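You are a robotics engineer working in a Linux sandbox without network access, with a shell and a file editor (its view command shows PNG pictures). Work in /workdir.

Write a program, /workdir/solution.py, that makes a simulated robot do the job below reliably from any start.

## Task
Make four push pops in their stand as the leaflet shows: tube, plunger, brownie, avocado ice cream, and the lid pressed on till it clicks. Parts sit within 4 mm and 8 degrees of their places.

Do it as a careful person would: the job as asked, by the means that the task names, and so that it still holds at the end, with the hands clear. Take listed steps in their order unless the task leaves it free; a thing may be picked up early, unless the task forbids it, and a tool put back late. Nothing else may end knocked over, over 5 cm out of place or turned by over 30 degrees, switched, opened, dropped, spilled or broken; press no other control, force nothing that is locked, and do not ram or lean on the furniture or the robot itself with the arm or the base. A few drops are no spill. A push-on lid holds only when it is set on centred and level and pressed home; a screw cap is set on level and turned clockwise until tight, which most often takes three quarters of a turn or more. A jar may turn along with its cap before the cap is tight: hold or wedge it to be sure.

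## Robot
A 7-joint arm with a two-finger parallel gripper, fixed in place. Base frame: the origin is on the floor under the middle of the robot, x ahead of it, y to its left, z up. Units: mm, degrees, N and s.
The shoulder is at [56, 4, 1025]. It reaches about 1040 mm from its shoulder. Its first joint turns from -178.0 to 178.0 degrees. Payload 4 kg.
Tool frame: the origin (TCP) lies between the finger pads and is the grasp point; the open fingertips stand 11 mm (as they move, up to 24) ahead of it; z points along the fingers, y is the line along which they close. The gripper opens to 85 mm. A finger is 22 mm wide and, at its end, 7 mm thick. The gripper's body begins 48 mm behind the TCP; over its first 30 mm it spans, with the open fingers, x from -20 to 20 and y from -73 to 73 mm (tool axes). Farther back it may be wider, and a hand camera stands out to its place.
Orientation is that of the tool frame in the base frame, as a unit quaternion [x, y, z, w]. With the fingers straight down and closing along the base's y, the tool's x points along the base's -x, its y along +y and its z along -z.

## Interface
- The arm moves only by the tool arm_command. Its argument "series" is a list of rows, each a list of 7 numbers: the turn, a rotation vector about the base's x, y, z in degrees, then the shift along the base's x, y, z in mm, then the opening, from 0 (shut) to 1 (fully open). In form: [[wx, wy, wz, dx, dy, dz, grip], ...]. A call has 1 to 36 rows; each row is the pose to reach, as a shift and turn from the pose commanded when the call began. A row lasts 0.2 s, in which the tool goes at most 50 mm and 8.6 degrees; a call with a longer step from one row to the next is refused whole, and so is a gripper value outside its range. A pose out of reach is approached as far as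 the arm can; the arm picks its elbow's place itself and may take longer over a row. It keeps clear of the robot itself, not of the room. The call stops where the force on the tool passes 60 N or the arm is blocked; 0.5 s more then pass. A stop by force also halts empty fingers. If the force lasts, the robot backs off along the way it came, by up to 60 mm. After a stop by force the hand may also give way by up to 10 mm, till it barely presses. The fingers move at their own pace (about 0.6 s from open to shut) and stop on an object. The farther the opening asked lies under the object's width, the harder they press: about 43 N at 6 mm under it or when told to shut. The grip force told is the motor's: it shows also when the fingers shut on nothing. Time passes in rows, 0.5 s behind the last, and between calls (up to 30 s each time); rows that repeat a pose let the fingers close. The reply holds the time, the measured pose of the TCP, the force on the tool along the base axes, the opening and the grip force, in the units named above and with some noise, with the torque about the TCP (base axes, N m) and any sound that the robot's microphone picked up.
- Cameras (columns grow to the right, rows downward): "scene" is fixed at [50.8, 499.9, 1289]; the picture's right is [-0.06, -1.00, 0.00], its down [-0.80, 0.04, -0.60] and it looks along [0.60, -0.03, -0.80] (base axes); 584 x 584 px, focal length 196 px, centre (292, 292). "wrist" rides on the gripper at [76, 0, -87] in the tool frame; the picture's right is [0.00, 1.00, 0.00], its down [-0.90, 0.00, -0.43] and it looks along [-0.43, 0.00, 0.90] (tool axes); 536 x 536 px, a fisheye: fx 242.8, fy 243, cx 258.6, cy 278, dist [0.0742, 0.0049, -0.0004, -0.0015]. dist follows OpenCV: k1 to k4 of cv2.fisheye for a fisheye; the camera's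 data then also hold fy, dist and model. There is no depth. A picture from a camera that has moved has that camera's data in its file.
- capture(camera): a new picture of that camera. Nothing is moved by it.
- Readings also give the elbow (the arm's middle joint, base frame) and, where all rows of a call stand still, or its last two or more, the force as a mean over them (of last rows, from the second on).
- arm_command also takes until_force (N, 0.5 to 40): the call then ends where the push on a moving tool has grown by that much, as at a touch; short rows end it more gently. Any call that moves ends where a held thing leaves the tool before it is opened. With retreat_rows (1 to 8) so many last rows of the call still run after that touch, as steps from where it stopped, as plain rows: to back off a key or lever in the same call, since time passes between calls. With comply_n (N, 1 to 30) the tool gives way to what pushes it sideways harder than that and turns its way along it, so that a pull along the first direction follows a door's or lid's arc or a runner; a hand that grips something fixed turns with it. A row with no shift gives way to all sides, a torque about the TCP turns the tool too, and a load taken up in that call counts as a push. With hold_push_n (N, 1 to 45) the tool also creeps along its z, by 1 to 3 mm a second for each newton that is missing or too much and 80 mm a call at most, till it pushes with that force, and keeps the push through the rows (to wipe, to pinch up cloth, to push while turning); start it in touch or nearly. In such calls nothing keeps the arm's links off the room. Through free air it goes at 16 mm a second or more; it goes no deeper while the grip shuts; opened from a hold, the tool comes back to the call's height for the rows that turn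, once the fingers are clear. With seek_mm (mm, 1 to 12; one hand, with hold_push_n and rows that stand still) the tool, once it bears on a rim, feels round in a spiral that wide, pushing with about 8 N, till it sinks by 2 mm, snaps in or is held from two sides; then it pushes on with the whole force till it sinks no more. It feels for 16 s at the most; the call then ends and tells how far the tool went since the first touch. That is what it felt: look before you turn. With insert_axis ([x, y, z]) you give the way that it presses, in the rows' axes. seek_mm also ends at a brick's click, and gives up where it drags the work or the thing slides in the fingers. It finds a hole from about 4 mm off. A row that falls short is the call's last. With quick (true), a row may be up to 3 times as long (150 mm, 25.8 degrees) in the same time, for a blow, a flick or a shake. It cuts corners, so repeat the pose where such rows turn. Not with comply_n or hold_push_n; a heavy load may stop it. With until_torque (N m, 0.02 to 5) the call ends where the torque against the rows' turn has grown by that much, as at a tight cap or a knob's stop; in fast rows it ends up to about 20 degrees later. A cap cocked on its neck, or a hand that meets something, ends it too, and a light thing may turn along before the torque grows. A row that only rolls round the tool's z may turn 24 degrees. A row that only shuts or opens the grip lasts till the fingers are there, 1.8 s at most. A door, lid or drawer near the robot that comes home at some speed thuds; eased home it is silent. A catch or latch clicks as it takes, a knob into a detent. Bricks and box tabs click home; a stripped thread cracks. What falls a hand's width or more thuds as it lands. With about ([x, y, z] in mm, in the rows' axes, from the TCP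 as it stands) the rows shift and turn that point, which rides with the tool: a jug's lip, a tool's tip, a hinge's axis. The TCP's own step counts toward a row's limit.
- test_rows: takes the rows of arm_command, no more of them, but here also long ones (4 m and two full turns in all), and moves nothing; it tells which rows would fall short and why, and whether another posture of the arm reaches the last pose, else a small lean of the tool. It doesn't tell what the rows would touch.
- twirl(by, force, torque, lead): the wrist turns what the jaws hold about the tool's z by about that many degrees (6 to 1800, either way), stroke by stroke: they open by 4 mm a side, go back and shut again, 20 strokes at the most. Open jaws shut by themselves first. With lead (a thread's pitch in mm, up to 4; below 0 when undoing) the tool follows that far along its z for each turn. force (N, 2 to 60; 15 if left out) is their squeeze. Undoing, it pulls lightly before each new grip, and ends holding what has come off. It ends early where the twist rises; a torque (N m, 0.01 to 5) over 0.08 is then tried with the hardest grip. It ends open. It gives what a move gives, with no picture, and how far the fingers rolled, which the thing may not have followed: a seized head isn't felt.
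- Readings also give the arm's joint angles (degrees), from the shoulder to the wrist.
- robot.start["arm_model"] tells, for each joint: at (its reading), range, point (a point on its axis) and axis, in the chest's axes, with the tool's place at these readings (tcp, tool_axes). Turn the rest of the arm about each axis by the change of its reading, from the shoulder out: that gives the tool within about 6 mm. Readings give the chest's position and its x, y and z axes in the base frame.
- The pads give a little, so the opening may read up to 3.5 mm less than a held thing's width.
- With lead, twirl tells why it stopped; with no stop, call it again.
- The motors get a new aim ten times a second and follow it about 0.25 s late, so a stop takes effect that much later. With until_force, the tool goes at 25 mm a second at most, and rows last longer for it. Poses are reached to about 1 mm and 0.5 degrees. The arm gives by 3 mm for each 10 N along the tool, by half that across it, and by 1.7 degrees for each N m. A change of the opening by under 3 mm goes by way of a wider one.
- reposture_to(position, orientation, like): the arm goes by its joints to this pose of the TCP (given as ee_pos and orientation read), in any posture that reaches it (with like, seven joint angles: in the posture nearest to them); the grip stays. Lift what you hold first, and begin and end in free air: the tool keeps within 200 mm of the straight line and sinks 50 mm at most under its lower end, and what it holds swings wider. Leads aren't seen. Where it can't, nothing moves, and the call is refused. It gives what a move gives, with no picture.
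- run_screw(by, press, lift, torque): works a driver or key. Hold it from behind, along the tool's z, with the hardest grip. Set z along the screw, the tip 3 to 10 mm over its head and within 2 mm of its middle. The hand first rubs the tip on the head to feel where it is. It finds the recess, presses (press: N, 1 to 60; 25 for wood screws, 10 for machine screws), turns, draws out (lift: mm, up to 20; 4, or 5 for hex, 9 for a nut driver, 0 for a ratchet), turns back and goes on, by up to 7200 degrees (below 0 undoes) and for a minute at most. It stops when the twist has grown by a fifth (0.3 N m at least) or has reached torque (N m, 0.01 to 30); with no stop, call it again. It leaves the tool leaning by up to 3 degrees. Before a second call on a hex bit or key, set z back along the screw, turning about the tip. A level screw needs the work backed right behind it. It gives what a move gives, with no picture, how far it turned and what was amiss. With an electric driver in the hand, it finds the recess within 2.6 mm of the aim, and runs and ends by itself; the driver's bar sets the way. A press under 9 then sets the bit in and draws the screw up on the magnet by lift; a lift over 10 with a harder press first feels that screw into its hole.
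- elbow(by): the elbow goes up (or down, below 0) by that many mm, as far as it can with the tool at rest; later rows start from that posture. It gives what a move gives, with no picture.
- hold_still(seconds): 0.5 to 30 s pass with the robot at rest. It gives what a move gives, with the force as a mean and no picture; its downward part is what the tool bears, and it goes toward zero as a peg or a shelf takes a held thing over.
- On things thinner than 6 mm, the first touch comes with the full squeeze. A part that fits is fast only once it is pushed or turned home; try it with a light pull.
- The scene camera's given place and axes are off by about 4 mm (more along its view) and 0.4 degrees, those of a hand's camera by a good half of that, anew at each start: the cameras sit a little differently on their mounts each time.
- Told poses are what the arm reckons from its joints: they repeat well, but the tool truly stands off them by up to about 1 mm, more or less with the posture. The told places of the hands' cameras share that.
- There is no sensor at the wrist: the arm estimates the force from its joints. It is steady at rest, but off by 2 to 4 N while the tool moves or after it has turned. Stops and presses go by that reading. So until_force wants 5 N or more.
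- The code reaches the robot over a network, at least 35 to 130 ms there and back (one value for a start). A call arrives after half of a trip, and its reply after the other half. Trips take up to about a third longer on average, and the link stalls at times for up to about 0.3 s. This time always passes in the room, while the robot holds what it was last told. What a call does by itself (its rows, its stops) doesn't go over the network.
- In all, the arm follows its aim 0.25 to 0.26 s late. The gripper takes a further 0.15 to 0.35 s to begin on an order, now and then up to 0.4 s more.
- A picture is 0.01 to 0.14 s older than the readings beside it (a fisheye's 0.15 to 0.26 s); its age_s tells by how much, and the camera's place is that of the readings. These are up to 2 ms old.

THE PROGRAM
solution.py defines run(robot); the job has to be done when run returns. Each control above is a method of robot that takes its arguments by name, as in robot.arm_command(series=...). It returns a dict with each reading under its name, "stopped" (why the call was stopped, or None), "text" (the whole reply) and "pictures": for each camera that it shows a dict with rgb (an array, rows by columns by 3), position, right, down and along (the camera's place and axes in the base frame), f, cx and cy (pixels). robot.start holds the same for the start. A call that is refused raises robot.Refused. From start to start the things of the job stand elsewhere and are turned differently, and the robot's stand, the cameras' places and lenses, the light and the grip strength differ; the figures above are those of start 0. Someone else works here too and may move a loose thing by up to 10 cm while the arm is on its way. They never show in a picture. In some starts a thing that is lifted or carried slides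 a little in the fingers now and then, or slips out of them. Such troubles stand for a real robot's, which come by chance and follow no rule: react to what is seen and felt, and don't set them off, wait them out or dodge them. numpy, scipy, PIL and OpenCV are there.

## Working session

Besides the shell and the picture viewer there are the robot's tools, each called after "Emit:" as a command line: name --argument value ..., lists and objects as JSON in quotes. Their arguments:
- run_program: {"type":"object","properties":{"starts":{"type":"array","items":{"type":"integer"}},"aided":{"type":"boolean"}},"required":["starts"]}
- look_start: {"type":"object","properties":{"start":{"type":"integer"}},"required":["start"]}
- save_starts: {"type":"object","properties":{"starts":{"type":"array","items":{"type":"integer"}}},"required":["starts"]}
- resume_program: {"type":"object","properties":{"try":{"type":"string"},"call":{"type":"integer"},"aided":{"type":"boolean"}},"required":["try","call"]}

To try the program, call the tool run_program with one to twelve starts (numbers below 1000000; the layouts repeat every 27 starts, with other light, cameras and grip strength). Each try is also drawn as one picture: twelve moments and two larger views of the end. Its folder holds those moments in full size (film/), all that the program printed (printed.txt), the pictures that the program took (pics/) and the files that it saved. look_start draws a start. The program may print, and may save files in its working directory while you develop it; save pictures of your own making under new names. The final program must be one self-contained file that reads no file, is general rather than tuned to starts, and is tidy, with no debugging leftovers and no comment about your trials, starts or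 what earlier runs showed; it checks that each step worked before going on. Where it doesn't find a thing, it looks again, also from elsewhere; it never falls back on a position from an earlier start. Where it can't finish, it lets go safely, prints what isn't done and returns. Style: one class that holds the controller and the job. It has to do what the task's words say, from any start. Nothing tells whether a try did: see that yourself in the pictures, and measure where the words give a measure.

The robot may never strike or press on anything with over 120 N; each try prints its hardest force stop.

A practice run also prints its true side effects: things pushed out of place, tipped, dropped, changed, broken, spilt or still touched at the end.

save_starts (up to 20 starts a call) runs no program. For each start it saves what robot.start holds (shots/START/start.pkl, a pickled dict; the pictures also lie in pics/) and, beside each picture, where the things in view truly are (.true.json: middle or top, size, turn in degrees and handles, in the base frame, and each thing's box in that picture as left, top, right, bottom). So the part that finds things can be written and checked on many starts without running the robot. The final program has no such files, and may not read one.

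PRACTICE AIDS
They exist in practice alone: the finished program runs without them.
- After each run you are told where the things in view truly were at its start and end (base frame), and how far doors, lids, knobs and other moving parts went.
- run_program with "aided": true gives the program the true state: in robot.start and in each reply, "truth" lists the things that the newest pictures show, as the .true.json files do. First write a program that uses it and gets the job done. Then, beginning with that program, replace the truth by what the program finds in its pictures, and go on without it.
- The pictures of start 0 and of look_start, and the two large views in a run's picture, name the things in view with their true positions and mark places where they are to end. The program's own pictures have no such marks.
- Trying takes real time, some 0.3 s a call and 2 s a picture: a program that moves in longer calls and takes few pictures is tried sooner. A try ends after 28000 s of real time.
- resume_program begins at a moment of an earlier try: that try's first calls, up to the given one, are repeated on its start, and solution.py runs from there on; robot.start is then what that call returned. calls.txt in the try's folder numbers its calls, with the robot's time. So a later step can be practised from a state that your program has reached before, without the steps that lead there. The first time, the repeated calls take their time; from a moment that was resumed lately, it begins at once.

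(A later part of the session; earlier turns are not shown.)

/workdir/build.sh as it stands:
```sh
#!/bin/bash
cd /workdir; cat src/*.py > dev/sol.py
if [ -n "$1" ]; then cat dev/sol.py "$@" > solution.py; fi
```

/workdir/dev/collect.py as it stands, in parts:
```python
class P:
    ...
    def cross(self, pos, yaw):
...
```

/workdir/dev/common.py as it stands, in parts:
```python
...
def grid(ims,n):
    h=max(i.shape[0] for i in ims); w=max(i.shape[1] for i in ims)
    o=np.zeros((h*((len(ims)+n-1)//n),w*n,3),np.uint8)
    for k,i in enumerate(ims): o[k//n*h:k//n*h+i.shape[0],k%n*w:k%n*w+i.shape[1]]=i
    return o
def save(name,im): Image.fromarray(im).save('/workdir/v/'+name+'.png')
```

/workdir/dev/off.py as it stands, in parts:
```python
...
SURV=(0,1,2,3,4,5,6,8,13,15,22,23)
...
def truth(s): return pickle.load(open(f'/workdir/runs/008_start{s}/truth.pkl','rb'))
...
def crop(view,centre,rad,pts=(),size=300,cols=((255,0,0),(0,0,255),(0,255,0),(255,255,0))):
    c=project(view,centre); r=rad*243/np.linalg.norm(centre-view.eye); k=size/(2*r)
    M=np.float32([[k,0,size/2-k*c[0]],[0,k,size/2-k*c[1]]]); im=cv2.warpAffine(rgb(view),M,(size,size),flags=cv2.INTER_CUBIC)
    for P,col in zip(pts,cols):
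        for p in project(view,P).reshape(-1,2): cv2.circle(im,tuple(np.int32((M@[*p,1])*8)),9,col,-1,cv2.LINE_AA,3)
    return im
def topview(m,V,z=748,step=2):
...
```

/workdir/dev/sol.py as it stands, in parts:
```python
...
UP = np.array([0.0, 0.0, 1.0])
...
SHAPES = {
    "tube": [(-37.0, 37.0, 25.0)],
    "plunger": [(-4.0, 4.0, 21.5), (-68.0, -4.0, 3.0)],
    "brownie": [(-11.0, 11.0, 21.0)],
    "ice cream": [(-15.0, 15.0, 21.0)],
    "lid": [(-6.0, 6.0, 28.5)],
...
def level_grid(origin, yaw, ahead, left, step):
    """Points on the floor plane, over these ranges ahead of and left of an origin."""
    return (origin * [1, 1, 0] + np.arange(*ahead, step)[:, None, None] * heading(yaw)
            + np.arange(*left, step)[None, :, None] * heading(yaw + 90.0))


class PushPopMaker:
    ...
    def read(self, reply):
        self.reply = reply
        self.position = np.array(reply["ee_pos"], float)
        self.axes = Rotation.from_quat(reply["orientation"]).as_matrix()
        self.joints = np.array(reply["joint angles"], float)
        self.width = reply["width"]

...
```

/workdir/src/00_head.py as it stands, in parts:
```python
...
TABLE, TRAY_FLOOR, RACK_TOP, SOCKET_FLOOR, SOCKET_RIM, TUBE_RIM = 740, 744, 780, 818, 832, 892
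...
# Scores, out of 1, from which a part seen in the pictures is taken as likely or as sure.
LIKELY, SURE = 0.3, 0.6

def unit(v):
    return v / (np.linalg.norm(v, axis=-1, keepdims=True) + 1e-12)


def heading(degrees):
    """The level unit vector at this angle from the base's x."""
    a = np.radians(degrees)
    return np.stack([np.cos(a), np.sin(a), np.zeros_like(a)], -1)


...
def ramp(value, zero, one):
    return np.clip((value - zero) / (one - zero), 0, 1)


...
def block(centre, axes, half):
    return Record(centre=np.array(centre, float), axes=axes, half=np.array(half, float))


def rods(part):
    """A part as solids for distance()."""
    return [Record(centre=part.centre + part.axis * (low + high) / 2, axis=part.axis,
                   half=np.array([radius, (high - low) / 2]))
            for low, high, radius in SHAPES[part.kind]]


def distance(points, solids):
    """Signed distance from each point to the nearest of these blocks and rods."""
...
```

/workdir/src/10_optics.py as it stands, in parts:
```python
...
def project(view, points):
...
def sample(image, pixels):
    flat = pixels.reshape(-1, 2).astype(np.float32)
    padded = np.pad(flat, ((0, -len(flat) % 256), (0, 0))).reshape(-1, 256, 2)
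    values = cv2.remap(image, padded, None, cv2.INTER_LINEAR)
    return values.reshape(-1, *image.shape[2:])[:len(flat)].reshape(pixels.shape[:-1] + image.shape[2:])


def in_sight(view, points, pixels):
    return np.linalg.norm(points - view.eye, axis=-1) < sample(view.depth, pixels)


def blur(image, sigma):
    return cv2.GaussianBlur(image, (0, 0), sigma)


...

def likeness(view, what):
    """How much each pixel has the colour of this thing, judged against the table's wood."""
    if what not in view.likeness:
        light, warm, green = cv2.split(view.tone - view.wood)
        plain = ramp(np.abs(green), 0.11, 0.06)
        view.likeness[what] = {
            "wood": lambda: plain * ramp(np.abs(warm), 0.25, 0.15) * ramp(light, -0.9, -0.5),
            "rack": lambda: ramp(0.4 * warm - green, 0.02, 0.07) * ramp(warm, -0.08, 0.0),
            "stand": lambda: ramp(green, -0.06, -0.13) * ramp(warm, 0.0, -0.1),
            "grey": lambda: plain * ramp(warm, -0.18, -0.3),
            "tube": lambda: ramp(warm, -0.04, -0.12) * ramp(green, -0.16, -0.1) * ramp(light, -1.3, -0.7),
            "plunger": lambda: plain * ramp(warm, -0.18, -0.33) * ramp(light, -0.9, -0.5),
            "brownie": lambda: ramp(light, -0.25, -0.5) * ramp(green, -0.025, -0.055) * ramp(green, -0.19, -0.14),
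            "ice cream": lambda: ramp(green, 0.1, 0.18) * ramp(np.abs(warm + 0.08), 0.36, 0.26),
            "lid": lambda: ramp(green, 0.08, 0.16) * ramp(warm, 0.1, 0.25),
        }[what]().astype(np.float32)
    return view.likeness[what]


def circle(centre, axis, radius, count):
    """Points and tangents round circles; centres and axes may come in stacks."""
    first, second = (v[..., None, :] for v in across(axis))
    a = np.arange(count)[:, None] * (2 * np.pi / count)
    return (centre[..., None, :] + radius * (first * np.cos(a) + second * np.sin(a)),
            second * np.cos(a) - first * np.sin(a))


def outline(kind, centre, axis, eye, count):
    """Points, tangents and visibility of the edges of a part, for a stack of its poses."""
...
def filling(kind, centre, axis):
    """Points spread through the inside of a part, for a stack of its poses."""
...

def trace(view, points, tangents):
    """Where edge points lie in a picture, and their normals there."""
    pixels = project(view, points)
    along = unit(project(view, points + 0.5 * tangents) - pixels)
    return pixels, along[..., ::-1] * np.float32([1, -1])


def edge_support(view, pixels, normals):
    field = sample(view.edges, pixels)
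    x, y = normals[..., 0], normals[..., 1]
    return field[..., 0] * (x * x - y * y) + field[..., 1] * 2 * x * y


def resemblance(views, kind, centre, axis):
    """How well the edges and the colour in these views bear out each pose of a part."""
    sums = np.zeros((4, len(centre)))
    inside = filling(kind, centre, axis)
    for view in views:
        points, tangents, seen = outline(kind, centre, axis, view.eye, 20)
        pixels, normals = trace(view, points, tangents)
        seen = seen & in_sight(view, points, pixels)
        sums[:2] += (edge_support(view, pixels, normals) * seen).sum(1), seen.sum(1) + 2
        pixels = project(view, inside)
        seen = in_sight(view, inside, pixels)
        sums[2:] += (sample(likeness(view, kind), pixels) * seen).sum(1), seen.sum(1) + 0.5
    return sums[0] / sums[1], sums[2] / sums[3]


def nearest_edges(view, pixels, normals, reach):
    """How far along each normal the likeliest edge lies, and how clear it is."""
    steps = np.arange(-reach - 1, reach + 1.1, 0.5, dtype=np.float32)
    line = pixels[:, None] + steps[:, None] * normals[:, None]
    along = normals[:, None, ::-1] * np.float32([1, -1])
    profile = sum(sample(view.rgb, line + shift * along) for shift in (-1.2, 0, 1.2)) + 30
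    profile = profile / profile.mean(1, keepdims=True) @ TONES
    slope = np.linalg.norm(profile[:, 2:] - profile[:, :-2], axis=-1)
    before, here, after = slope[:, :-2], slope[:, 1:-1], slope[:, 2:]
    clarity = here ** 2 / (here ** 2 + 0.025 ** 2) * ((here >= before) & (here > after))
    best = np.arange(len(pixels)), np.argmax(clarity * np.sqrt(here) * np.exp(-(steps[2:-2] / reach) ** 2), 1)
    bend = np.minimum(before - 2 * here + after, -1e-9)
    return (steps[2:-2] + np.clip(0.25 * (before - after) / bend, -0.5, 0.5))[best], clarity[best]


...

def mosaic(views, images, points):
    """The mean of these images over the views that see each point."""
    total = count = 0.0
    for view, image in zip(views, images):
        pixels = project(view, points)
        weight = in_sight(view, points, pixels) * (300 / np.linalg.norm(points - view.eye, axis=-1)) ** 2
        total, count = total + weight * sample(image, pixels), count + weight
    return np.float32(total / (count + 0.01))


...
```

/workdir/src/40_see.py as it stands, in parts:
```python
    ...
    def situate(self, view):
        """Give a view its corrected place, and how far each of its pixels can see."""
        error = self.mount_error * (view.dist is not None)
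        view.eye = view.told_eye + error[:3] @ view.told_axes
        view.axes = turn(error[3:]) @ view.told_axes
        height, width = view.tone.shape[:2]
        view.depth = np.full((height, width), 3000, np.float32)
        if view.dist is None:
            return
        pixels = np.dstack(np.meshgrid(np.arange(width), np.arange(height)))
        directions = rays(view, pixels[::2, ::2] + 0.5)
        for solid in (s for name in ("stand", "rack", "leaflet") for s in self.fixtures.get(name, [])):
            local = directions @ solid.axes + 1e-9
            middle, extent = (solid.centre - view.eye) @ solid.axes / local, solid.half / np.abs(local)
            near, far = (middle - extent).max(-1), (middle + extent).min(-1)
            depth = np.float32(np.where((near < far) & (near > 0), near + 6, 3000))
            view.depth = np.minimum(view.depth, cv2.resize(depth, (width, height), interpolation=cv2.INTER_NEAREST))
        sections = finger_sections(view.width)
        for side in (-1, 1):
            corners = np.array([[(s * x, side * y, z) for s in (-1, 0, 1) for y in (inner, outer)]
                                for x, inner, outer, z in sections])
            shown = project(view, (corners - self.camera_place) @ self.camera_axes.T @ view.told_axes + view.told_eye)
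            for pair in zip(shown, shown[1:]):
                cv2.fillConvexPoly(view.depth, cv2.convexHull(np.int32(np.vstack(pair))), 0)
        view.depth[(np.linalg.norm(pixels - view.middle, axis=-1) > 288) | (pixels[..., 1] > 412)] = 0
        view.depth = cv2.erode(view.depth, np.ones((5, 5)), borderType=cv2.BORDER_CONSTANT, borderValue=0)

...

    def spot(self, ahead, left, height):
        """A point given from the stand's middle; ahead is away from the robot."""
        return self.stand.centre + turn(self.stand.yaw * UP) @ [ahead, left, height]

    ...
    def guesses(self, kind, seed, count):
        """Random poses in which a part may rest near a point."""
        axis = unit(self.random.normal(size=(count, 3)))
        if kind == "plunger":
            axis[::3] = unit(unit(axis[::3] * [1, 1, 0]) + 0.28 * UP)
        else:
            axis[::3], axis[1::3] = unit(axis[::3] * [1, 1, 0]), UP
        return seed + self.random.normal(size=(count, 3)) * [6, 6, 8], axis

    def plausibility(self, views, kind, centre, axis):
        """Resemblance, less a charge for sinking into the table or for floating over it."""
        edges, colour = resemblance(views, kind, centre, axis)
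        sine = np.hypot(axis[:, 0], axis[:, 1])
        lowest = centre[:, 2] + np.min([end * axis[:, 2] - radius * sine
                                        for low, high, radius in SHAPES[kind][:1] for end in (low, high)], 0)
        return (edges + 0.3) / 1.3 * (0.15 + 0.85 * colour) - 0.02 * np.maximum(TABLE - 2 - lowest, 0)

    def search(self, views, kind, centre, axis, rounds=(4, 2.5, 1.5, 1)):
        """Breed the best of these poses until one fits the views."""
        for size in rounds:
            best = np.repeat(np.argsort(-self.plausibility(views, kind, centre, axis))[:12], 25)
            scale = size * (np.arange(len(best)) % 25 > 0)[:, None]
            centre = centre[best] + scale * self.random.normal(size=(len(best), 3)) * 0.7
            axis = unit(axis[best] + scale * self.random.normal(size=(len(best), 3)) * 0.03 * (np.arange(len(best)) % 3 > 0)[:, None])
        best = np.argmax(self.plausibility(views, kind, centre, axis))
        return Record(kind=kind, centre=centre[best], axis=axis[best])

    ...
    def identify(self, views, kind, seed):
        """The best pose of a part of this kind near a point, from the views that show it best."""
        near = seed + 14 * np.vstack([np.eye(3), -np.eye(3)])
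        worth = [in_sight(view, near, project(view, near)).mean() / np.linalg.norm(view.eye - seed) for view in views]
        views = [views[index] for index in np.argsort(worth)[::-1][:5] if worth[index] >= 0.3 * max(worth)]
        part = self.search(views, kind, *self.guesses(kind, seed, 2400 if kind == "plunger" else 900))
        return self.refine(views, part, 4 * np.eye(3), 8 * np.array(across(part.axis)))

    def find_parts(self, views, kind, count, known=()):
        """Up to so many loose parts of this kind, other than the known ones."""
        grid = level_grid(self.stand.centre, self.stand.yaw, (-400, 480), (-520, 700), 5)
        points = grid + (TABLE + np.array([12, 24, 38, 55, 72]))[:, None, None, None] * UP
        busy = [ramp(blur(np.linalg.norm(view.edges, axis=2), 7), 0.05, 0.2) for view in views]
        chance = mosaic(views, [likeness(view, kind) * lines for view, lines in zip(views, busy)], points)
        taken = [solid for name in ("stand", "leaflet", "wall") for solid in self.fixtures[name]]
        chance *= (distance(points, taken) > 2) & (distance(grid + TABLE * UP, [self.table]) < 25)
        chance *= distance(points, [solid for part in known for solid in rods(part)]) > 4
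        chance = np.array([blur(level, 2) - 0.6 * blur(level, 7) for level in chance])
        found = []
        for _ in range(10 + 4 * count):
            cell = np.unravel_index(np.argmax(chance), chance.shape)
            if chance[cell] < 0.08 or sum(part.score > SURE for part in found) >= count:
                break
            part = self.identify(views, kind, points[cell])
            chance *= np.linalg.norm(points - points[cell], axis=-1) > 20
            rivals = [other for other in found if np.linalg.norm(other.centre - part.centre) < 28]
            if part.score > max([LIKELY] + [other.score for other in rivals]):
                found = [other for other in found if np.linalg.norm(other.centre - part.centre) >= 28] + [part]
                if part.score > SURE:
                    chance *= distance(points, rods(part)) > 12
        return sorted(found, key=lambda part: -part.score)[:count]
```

```bash
cd /workdir && export OMP_NUM_THREADS=1 OPENBLAS_NUM_THREADS=1 && python - <<'E'
p='src/10_optics.py'; s=open(p).read()
s=s.replace('''"tube": lambda: ramp(warm, -0.04, -0.12) * ramp(green, -0.16, -0.1) * ramp(light, -1.3, -0.7),
            "plunger": lambda: plain * ramp(warm, -0.18, -0.33) * ramp(light, -0.9, -0.5),''','''"tube": lambda: plain * ramp(light, -1.1, -0.6) * np.maximum(paleness(warm), 0.6 * ramp(warm, -0.1, -0.2)),
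            "plunger": lambda: plain * ramp(warm, -0.2, -0.36) * ramp(light, -0.9, -0.1),''')
s=s.replace("ramp(np.abs(warm + 0.08), 0.36, 0.26)","ramp(np.abs(warm + 0.1), 0.28, 0.16)").replace("ramp(warm, 0.1, 0.25)","ramp(warm, -0.04, 0.12)")
s=s.replace('''def likeness''','''def paleness(warm):
    """How much paler than its surroundings each pixel is, as wood is behind clear plastic."""
    around = cv2.morphologyEx(blur(np.minimum(warm, 0.1), 3), cv2.MORPH_CLOSE, np.ones((91, 91)))
    return ramp(around - warm, 0.02, 0.1)


def likeness''')
s=s.replace('''def trace''','''def halo(kind, centre, axis, eye):
    """Points that show just outside a part, for a stack of its poses."""
    low, high, radius = SHAPES[kind][0]
    sight, axis = unit(centre - eye), axis[:, None]
    out = circle(0 * centre, sight, 1, 10)[0]
    along = np.sum(out * axis, -1, keepdims=True)
    points = [np.where(along > 0, high, low) * axis + radius * unit(out - along * axis) + 6 * out]
    for low, high, radius in SHAPES[kind][1:]:
        aside = unit(np.cross(axis, sight[:, None])) * (radius + 6)
        points += [(low + np.array([[5], [25]])) * axis + side * aside for side in (-1, 1)]
    return centre[:, None] + np.concatenate(points, 1)


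def trace''')
a=s.index('    sums = np.zeros((4'); b=s.index('def nearest_edges')
s=s[:a]+'''    sums = np.zeros((3, 2, len(centre)))
    inside = filling(kind, centre, axis)
    for view in views:
        points, tangents, seen = outline(kind, centre, axis, view.eye, 20)
        pixels, normals = trace(view, points, tangents)
        seen = seen & in_sight(view, points, pixels)
        sums[0] += (edge_support(view, pixels, normals) * seen).sum(1), seen.sum(1)
        for total, points in zip(sums[1:], (inside, halo(kind, centre, axis, view.eye))):
            pixels = project(view, points)
            seen = in_sight(view, points, pixels)
            total += (sample(likeness(view, kind), pixels) * seen).sum(1), seen.sum(1)
    return sums[:, 0] / (sums[:, 1] + [[10], [1], [0.1]])


'''+s[b:]
open(p,'w').write(s)
p='src/40_see.py'; s=open(p).read()
s=s.replace("edges, colour = resemblance(views, kind, centre, axis)","edges, inside, outside = resemblance(views, kind, centre, axis)")
s=s.replace("return (edges + 0.3) / 1.3 * (0.15 + 0.85 * colour) - 0.02","colour = 0.15 + 0.85 * inside * (1 - 0.5 * outside ** 2)\n        return (edges + 0.15) / 1.15 * colour - 0.02")
a=s.index("        busy = [ramp"); b=s.index("        taken = ")
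s=s[:a]+'''        blobs = [likeness(view, kind) * (1 - 0.8 * blur(likeness(view, kind), 16) ** 2)
                 * ramp(blur(np.linalg.norm(view.edges, axis=2), 9), 0.04, 0.14) for view in views]
        chance = mosaic(views, blobs, points, doubt=0.4) ** 2
'''+s[b:]
s=s.replace("blur(level, 2) - 0.6 * blur(level, 7)","blur(level, 1.5) - 0.8 * blur(level, 7)").replace("chance[cell] < 0.08","chance[cell] < 0.02")
s=s.replace("worth[index] >= 0.3 * max(worth)","worth[index] >= 0.15 * max(worth)")
open(p,'w').write(s)
p='src/10_optics.py'; s=open(p).read()
s=s.replace('''def mosaic(views, images, points):
    """The mean of these images over the views that see each point."""''','''def mosaic(views, images, points, doubt=0.01):
    """The mean of these images over the views that see each point; doubt dims what few see."""''').replace("(count + 0.01)","(count + doubt)")
open(p,'w').write(s)
E
./build.sh; cd dev; cat > t4.py <<'E'
from off import *
from multiprocessing import Pool
def f(s):
    cv2.setNumThreads(1)
    m,V=pickle.load(open(f'/tmp/prep{s}.pkl','rb')); T=truth(s); out=f'{s:2}'; t=time.time()
    for v in V: v.likeness={}
    for kind in ('lid','ice cream','brownie','plunger','tube'):
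        P=m.find_parts(V,kind,5,m.loose); m.loose+=P[:4]; out+=f' | {kind[0]}'
        for i,p in enumerate(P):
            c=p.centre-32*p.axis*(kind=='plunger'); ok=any(kind in t['name'] and np.linalg.norm(t['centre']-c)<4 for t in T) or (kind in('lid','ice cream') and abs(p.axis[2])>.99 and p.centre[2]<761)
            if i>=3 or not ok: out+=' %.2f'%p.score+('' if ok else 'x')
    print(out,round(time.time()-t))
    pickle.dump(m.loose,open(f'/tmp/loose{s}.pkl','wb'))
    return topview(m,V)
save('a',grid(Pool(2).map(f,SURV),3))
E
python t4.py 2>&1 | tail -20
```

```text
 0 | l 0.72 | i 0.68 | b 0.60 | p 0.48 0.46x | t 0.30x 40
 1 | l 0.70 | i 0.71 | b 0.66 | p 0.49x 0.48x 0.48 | t 39
 6 | l 0.73 | i 0.68x 0.42x 0.39x | b 0.72 0.35x | p 0.62x 0.61x 0.53x | t 0.33x 40
 8 | l 0.69 | i 0.71 | b 0.67 | p 0.55x 0.53x 0.53 0.51x | t 0.36x 42
22 | l 0.62 0.30x | i 0.69 | b 0.61 0.31x | p 0.56 0.49x | t 0.38x 42
23 | l 0.74 0.30x | i 0.66 | b 0.70 | p 0.52x 0.50x | t 0.41x 39
 2 | l 0.69 | i 0.71 | b 0.65 | p 0.62 0.54x | t 0.32x 39
 3 | l 0.72 | i 0.61 | b 0.51 | p 0.55x 0.53x | t 0.33x 38
 4 | l 0.73 | i 0.68 | b 0.65 | p 0.51x 0.50x | t 0.43x 40
 5 | l 0.70 | i 0.67 | b 0.60 0.31x | p 0.57 0.51x | t 0.40x 0.37x 42
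13 | l 0.58 | i 0.69 | b 0.69 0.36x | p 0.52 0.52x | t 0.40x 0.37x 42
15 | l 0.70 | i 0.63 | b 0.60 | p 0.72x 0.57 0.44x | t 0.33x 41
```

```bash
cd /workdir/dev && export OMP_NUM_THREADS=1 OPENBLAS_NUM_THREADS=1 && cat > t6.py <<'E'
from off import *
ims=[]
for s in (1,8):
    m,V=pickle.load(open(f'/tmp/prep{s}.pkl','rb')); T=truth(s)
    for v in V: v.likeness={}
    G=level_grid(m.stand.centre,m.stand.yaw,(-330,400),(-520,600),2)[::-1,::-1]
    for kind,z in(('tube',765),('plunger',760)):
        blobs=[likeness(v,kind)*(1-.8*blur(likeness(v,kind),16)**2)*ramp(blur(np.linalg.norm(v.edges,axis=2),9),.04,.14) for v in V]
        ims.append(cv2.cvtColor(np.uint8(255*mosaic(V,blobs,G+z*UP,.4)),8))
        for t in T:
            if kind in t['name']:
                c=np.array(t['centre']); p=m.identify(V,kind,c); print(kind,round(p.score,2),p.centre-32*p.axis*(kind=='plunger')-c,resemblance(V,kind,p.centre[None],p.axis[None]).T)
    ims.append(np.uint8(255*np.dstack([likeness(V[9],'tube'),np.linalg.norm(V[9].edges,axis=2),likeness(V[9],'plunger')]))[:365])
save('a',grid(ims,3))
E
python t6.py
```

```text
tube 0.54 [ 0.63 -0.53  0.  ] [[0.61 0.91 0.45]]
tube 0.49 [ 1.61 -0.33  0.65] [[0.58 0.86 0.58]]
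tube 0.59 [ 1.57 -0.37  0.38] [[0.61 0.86 0.44]]
tube 0.7 [ 1.21 -0.86  0.51] [[0.68 0.94 0.2 ]]
plunger 0.23 [-31.19 -10.01  -0.08] [[0.26 0.46 0.07]]
plunger 0.21 [35.25  9.57  5.95] [[0.27 0.44 0.27]]
plunger 0.17 [ 18.04 -29.27  13.62] [[0.1  0.49 0.33]]
plunger 0.19 [-16.05  24.98   9.53] [[0.12 0.41 0.24]]
tube 0.48 [-0.57 -0.57  0.08] [[0.59 0.87 0.6 ]]
tube 0.64 [-0.25 -0.42 -0.15] [[0.64 0.94 0.38]]
tube 0.53 [ 0.38 -1.14  0.  ] [[0.61 0.89 0.63]]
tube 0.63 [-0.42 -1.13  0.61] [[0.59 0.94 0.34]]
plunger 0.2 [ 13.47 -32.46   1.23] [[0.19 0.55 0.2 ]]
plunger 0.25 [31.92 12.18 -3.15] [[0.3  0.57 0.13]]
plunger 0.13 [ -8.23 -32.42 -11.86] [[0.23 0.37 0.09]]
plunger 0.64 [-0.38 -0.86 -0.01] [[0.75 0.88 0.04]]
```

View /workdir/v/a.png

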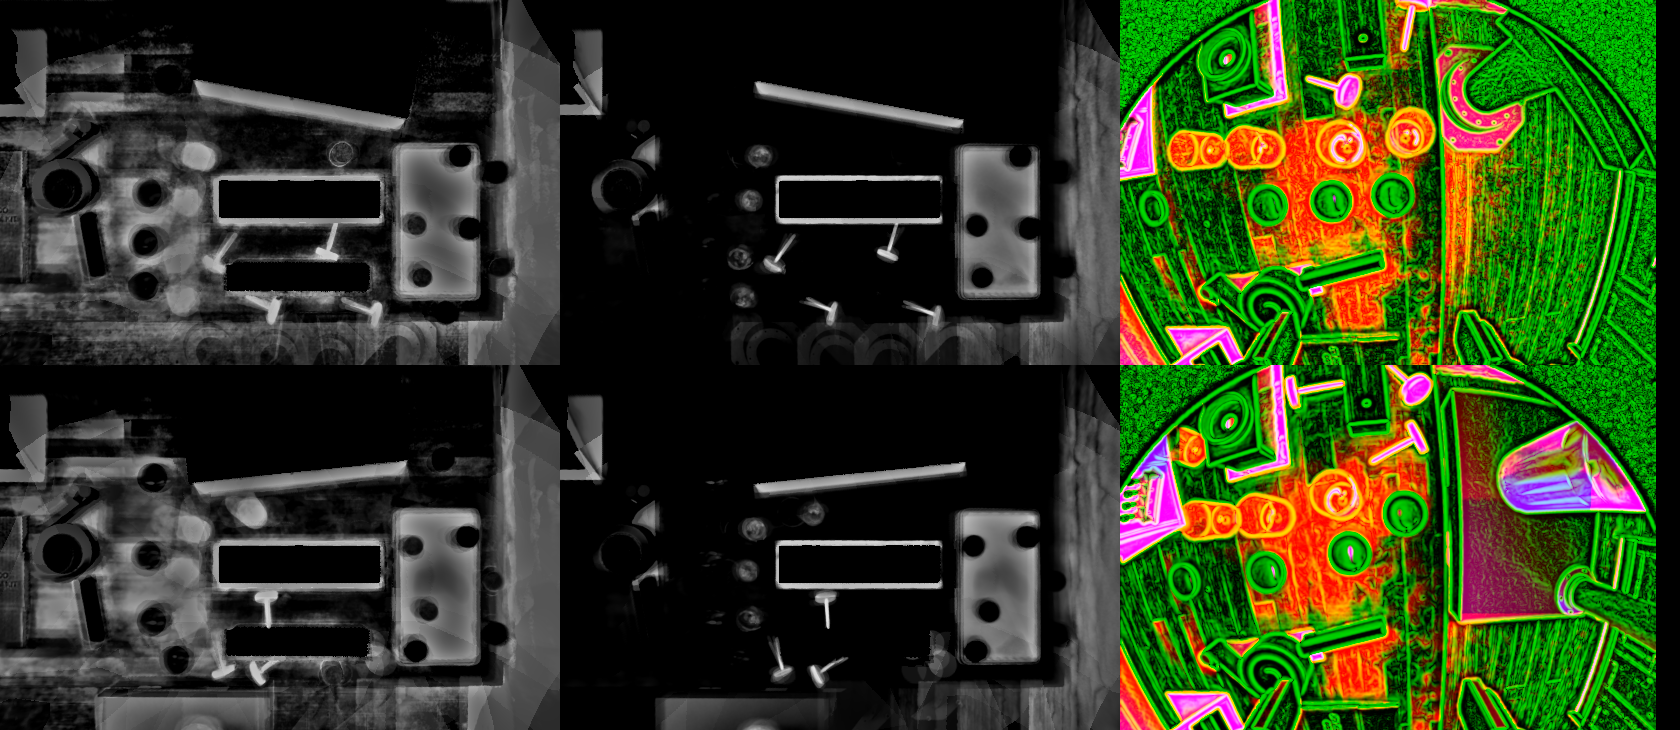

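```bash
cd /workdir && export OMP_NUM_THREADS=1 OPENBLAS_NUM_THREADS=1 && python - <<'E'
p='src/10_optics.py'; s=open(p).read()
a=s.index('def paleness'); b=s.index('def likeness'); s=s[:a]+s[b:]
s=s.replace("np.maximum(paleness(warm), 0.6 * ramp(warm, -0.1, -0.2))","ramp(warm, 0.12, -0.3) * 2")
s=s.replace("[[10], [1], [0.1]]","[[20], [1], [0.1]]")
s=s.replace('''def halo''','''def corners(kind, centre, axis):
    """Points on the rims of a part and at the tip of its stick, for a stack of its poses."""
    (low, high, radius), *stick = SHAPES[kind]
    points = [circle(centre + level * axis, axis, radius, 12)[0] for level in (low, high)]
    points += [centre[:, None] + np.linspace(high, low, 6)[:, None] * axis[:, None] for low, high, _ in stick]
    return np.concatenate(points, 1)


def halo''')
open(p,'w').write(s)
p='src/40_see.py'; s=open(p).read()
a=s.index("        sine = np.hypot(axis"); b=s.index("    def search")
s=s[:a]+'''        colour = 0.1 + 0.9 * ramp(inside, 0, 0.9) * (0.45 + 0.55 * ramp(inside - outside, 0, 0.5))
        points = corners(kind, centre, axis)
        over_table = points[..., 2] - TABLE
        gaps = np.minimum(over_table, distance(points, self.fixtures["rack"] + self.fixtures["stand"]))
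        amiss = np.maximum(gaps.min(1) - 8, 0) + np.maximum(-3 - gaps[:, :24].min(1), 0)
        return (edges + 0.15) / 1.15 * colour - np.minimum(0.015 * amiss, 0.25)

'''+s[b:]
s=s.replace("sinking into the table or for floating over it","sinking into what bears the part, or for floating")
a=s.index("        blobs = [likeness"); b=s.index("        found = []")
s=s[:a]+'''        images = [likeness(view, kind) * ramp(blur(np.linalg.norm(view.edges, axis=2), 9), 0.04, 0.14) for view in views]
        chance = mosaic(views, images, points, doubt=0.4)
        taken = [solid for name in ("stand", "leaflet") for solid in self.fixtures[name]]
        chance *= distance(points, taken + [solid for part in known for solid in rods(part)]) > 6
        chance = np.array([blur(cv2.morphologyEx(level, cv2.MORPH_TOPHAT, np.ones((13, 13))), 1.5) for level in chance ** 2])
        chance *= (distance(grid + TABLE * UP, [self.table]) < 20) * ramp(np.linalg.norm(grid - self.stand.centre, axis=-1), 750, 450)
'''+s[b:]
s=s.replace("np.array([12, 24, 38, 55, 72])","np.array([10, 22, 38, 55, 72])")
s=s.replace("        return seed + self.random.normal(size=(count, 3)) * [6, 6, 8], axis\n","""        centre = seed + self.random.normal(size=(count, 3)) * [6, 6, 8]
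        _, half, radius = SHAPES[kind][0]
        centre += axis * self.random.uniform(-0.7, 0.7, (count, 1)) * half
        centre[::2, 2] = TABLE + 1 + (half * np.abs(axis[:, 2]) + radius * np.hypot(axis[:, 0], axis[:, 1]))[::2]
        return centre, axis
""")
open(p,'w').write(s)
E
sed -i 's/LIKELY, SURE = 0.3, 0.6/LIKELY, SURE = 0.3, 0.55/' src/00_head.py
./build.sh; cd dev; python t4.py 2>&1 | tail -20
```

```text
 0 | l 0.74 | i 0.68 | b 0.61 | p 0.48x 0.44x | t 0.49x 0.49x 0.48x 0.46x 0.46x 44
 1 | l 0.73 | i 0.69 | b 0.64 | p 0.51x 0.49x 0.46x 0.46x 0.43x | t 0.45x 0.42x 0.42x 0.41x 0.41x 43
 6 | l 0.74 | i | b 0.69 | p 0.47x 0.46x 0.46x 0.43x | t 0.53x 0.52x 0.52x 0.51x 0.47x 41
 8 | l 0.71 | i 0.69 | b 0.67 | p 0.49x 0.44x 0.43x 0.43x | t 0.49x 0.47x 0.46x 0.45x 0.45x 42
22 | l 0.64 0.30x | i 0.67 | b 0.61 | p 0.48x 0.47x 0.45x 0.45x | t 0.48x 0.47x 0.45x 0.44x 0.43x 40
23 | l 0.73 0.39x | i 0.66 | b 0.68 | p 0.45x 0.45x 0.43x 0.42x | t 0.45x 0.45x 0.45x 0.43x 0.43x 40
 2 | l 0.71 | i 0.73 | b 0.65 | p 0.46x 0.43x 0.41x | t 0.52x 0.50x 0.49x 0.48x 0.48x 45
 3 | l 0.74 | i 0.63 | b 0.54 | p 0.47x 0.47x 0.43x 0.42x | t 0.50x 0.50x 0.48x 0.48x 0.46x 43
 4 | l 0.74 0.33x | i 0.68 | b 0.64 | p 0.46x 0.45x 0.42x | t 0.48x 0.48x 0.46x 0.45x 0.45x 42
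 5 | l 0.73 | i 0.66 | b 0.62 | p 0.43x 0.42x | t 0.51x 0.51x 0.50x 0.50x 0.48x 42
13 | l 0.59 | i 0.69 | b 0.68 | p 0.45x 0.43x 0.42x 0.42x | t 0.50x 0.48x 0.48x 0.48x 0.47x 41
15 | l 0.72 | i 0.64 | b 0.61 | p 0.43x 0.43x 0.43x 0.38x | t 0.44x 0.44x 0.44x 0.43x 0.42x 41
```

```bash
cd /workdir && export OMP_NUM_THREADS=1 OPENBLAS_NUM_THREADS=1 && python - <<'E'
p='src/40_see.py'; s=open(p).read()
a=s.index("    def find_parts"); b=s.index("        found = []")
s=s[:a]+'''    def chances(self, views, kind, known):
        """Points over the table, and how much a part of this kind seems to be at each."""
        grid = level_grid(self.stand.centre, self.stand.yaw, (-400, 480), (-520, 700), 4)
        points = grid + (TABLE + np.array([8, 22, 38, 55, 73]))[:, None, None, None] * UP
        lines = [np.linalg.norm(view.edges, axis=2) ** 2 for view in views]
        colour = mosaic(views, [likeness(view, kind) for view in views], points, doubt=0.5)
        chance = np.array([blur(level, 2) for level in colour])
        if kind in ("tube", "plunger"):
            around = np.sort([np.roll(chance, np.int32(np.round(10 * heading(a)[:2])), (1, 2)) for a in range(0, 360, 30)], 0)
            chance = np.minimum(chance, 1) * (chance - around[-3])
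            busy = blur(mosaic(views, lines, points[1], doubt=0.5), 3)
            chance[1] += busy * (distance(grid, [block(self.tray.centre, self.tray.axes, [128, 58, 999])]) < 0)
        taken = self.fixtures["stand"] + self.fixtures["leaflet"] + [solid for part in known for solid in rods(part)]
        chance *= (distance(points, taken) > 6) & (distance(grid + TABLE * UP, [self.table]) < 20)
        return points, chance * ramp(np.linalg.norm(grid - self.stand.centre, axis=-1), 750, 400)

    def find_parts(self, views, kind, count, known=()):
        """Up to so many loose parts of this kind, other than the known ones."""
        points, chance = self.chances(views, kind, known)
'''+s[b:]
open(p,'w').write(s)
E
./build.sh; cd dev; cat > t6.py <<'E'
from off import *
ims=[]
for s in (1,8,6):
    m,V=pickle.load(open(f'/tmp/prep{s}.pkl','rb')); L=[p for p in pickle.load(open(f'/tmp/loose{s}.pkl','rb')) if p.kind not in('tube','plunger')]
    for v in V: v.likeness={}
    for kind in('tube','plunger'):
        c=np.clip(m.chances(V,kind,L)[1],0,1)[:,::-1,::-1]
        ims.append(cv2.resize(np.uint8(255*np.dstack([c[:2].max(0),c[2],c[3:].max(0)])),None,fx=1.6,fy=1.6))
save('a',grid(ims,2))
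E
python t6.py; python t4.py 2>&1 | tail -20; python t6.py
```

```text
 0 | l 0.74 | i 0.68 | b 0.61 | p 0.50x 0.49x | t 0.51x 0.49x 0.46x 0.42x 44
 1 | l 0.73 | i 0.69 | b 0.64 | p 0.51x 0.50 0.48x | t 0.64 0.46x 44
 4 | l 0.74 0.33x | i 0.68 | b 0.64 | p 0.48x 0.48x | t 0.48x 0.46x 0.43x 0.43x 44
 5 | l 0.73 | i 0.66 | b 0.62 | p 0.52x 0.49x | t 0.62 0.51x 43
13 | l 0.59 | i 0.69 | b 0.68 | p 0.47x 0.46x | t 0.49x 0.49x 0.48x 0.46x 0.45x 43
15 | l 0.72 | i 0.64 | b 0.61 | p 0.60 0.47x | t 0.48x 0.44x 0.43x 41
 2 | l 0.71 | i 0.73 | b 0.65 | p 0.49x 0.46x | t 0.50x 0.49x 0.48x 45
 3 | l 0.74 | i 0.63 | b 0.54 | p 0.50x 0.49x | t 0.51x 0.47x 0.47x 44
 6 | l 0.74 | i 0.50x | b 0.69 | p 0.48x 0.47x 0.46x | t 0.51x 0.47x 44
 8 | l 0.71 | i 0.69 | b 0.67 | p 0.49x 0.46x | t 0.47x 0.46x 0.43x 44
22 | l 0.64 | i 0.67 | b 0.61 | p 0.56 0.48x | t 0.47x 0.45x 0.37x 42
23 | l 0.73 0.38x | i 0.66 | b 0.68 | p 0.50x 0.48x 0.45x | t 0.45x 0.43x 0.43x 40
```

View /workdir/v/a.png

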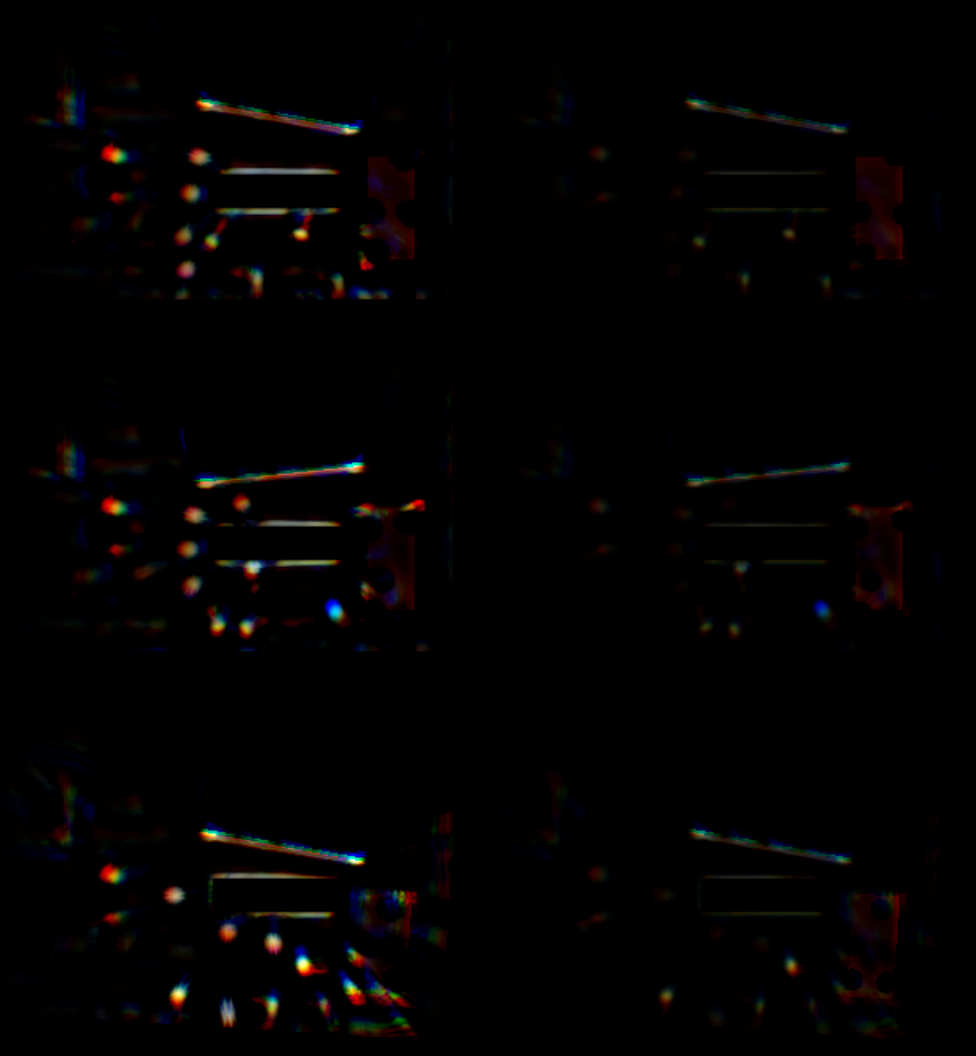

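```bash
cd /workdir && export OMP_NUM_THREADS=1 OPENBLAS_NUM_THREADS=1 && python - <<'E'
p='src/40_see.py'; s=open(p).read()
a=s.index("        lines = [np.linalg.norm(view.edges, axis=2) ** 2"); b=s.index("        return points, chance")
s=s[:a]+'''        colour = mosaic(views, [likeness(view, kind) for view in views], points, doubt=0.5)
        free = (distance(points, self.fixtures["stand"]) > 4) & (distance(points, self.fixtures["leaflet"]) > 12)
        chance = np.array([blur(level, 2) for level in colour])
        if kind in ("tube", "plunger"):
            around = [np.roll(np.where(free, chance, 2), np.int32(10.5 * heading(a)[:2]), (1, 2)) for a in range(0, 360, 30)]
            chance = np.minimum(chance, 1) * (chance - np.maximum(around[:6], around[6:]).min(0) / 2
                                              - np.minimum(around, chance).mean(0) / 2)
            lines = mosaic(views, [np.sum(view.edges ** 2, 2) for view in views], points[1], doubt=0.5)
            in_tray = distance(grid, [block(self.tray.centre, self.tray.axes, [128, 58, 999])])
            chance *= np.where(in_tray < 24, 0.3, 1)
            chance[1] += (blur(lines, 3) - 0.15) * (in_tray < 0)
        chance *= free & (distance(points, [solid for part in known for solid in rods(part)]) > 10)
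        chance *= distance(grid + TABLE * UP, [self.table]) < 20
'''+s[b:]
s=s.replace('''distance(points, self.fixtures["rack"] + self.fixtures["stand"]))''','''distance(points, self.solids("rack", "stand", "leaflet", "wall")))''')
s=s.replace('''        for solid in (s for name in ("stand", "rack", "leaflet") for s in self.fixtures.get(name, [])):''','''        for solid in self.solids("stand", "rack", "leaflet"):''')
s=s.replace('''    def spot(''','''    def solids(self, *names):
        return [solid for name in names for solid in self.fixtures.get(name, [])]

    def spot(''')
open(p,'w').write(s)
E
./build.sh; cd dev; python t4.py 2>&1 | tail -20
```

```text
 2 | l 0.71 | i 0.73 | b 0.65 | p 0.63 0.35x | t 0.64 0.38x 43
 3 | l 0.74 | i 0.63 | b 0.54 | p 0.51 0.37x | t 0.65 0.35x 45
 6 | l 0.74 | i | b 0.69 | p 0.48 0.35x | t 0.63 0.45x 45
 8 | l 0.71 | i 0.69 | b 0.67 | p 0.50 | t 0.64 0.42x 47
22 | l 0.64 | i 0.67 | b 0.61 | p 0.59 0.35x | t 0.32x 0.32x 0.31x 47
23 | l 0.73 0.38x | i 0.66 | b 0.68 | p 0.53 0.32x | t 0.65 0.42x 43
 0 | l 0.74 | i 0.68 | b 0.61 | p 0.50 0.34x | t 0.64 0.36x 42
 1 | l 0.73 | i 0.69 | b 0.58 | p 0.49 0.38x | t 0.64 45
 4 | l 0.74 0.33x | i 0.68 | b 0.64 | p 0.48 0.36x | t 0.67 0.40x 46
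 5 | l 0.73 | i 0.66 | b 0.62 | p 0.60 0.36x | t 0.62 0.44x 46
13 | l 0.59 | i 0.69 | b 0.68 | p 0.56 0.38x | t 0.35x 0.34x 47
15 | l 0.72 | i 0.64 | b 0.61 | p 0.60 0.35x | t 0.65 0.31x 45
```

```bash
cd /workdir/dev && export OMP_NUM_THREADS=1 OPENBLAS_NUM_THREADS=1 && cat >> off.py <<'E'
def shape_pts(v,p,n=40):
    P,T,se=[c[0] for c in outline(p.kind,p.centre[None],p.axis[None],v.eye,n)]; return P[se&in_sight(v,P,project(v,P))]
def near_views(V,c,n): return sorted([v for v in V if in_sight(v,c[None],project(v,c[None]))[0]],key=lambda v:np.linalg.norm(v.eye-c))[:n]
E
cat > t7.py <<'E'
from off import *
ims=[]
for s in (13,22,4,0):
    m,V=pickle.load(open(f'/tmp/prep{s}.pkl','rb')); L=pickle.load(open(f'/tmp/loose{s}.pkl','rb'))
    for v in V: v.likeness={}
    P=[m.identify(V,'tube',np.array(t['centre'])) for t in truth(s) if 'tube' in t['name'] and min(np.linalg.norm(t['centre']-p.centre) for p in L)>5]
    P+=[p for p in L if p.kind=='plunger' and p.score<.52][:1]
    for p in P:
        print(s,p,resemblance(V,p.kind,p.centre[None],p.axis[None]).T)
        ims+=[crop(v,p.centre,75,[shape_pts(v,p)],280) for v in (near_views(V,p.centre,5)*5)[:5]]
save('a',grid(ims,5))
E
python t7.py
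```

```text
13 namespace(kind='tube', centre=array([198.45, 420.31, 778.23]), axis=array([ 0.01, -0.  ,  1.  ]), score=np.float64(0.6489180018731111)) [[0.57 1.28 0.68]]
22 namespace(kind='tube', centre=array([ 68.02, 363.92, 778.04]), axis=array([-0.  , -0.01,  1.  ]), score=np.float64(0.6316968107290388)) [[0.58 1.59 0.79]]
22 namespace(kind='tube', centre=array([189.73, 522.88, 777.52]), axis=array([ 0., -0.,  1.]), score=np.float64(0.6280283224892206)) [[0.6  1.29 0.93]]
4 namespace(kind='plunger', centre=array([ 207.64, -203.69,  760.94]), axis=array([-0.7 , -0.68,  0.24]), score=np.float64(0.4761617338331468)) [[0.45 0.79 0.04]]
0 namespace(kind='plunger', centre=array([176.05, 461.76, 762.05]), axis=array([-0.12, -0.96,  0.25]), score=np.float64(0.5018917804695616)) [[0.5  0.72 0.02]]
```

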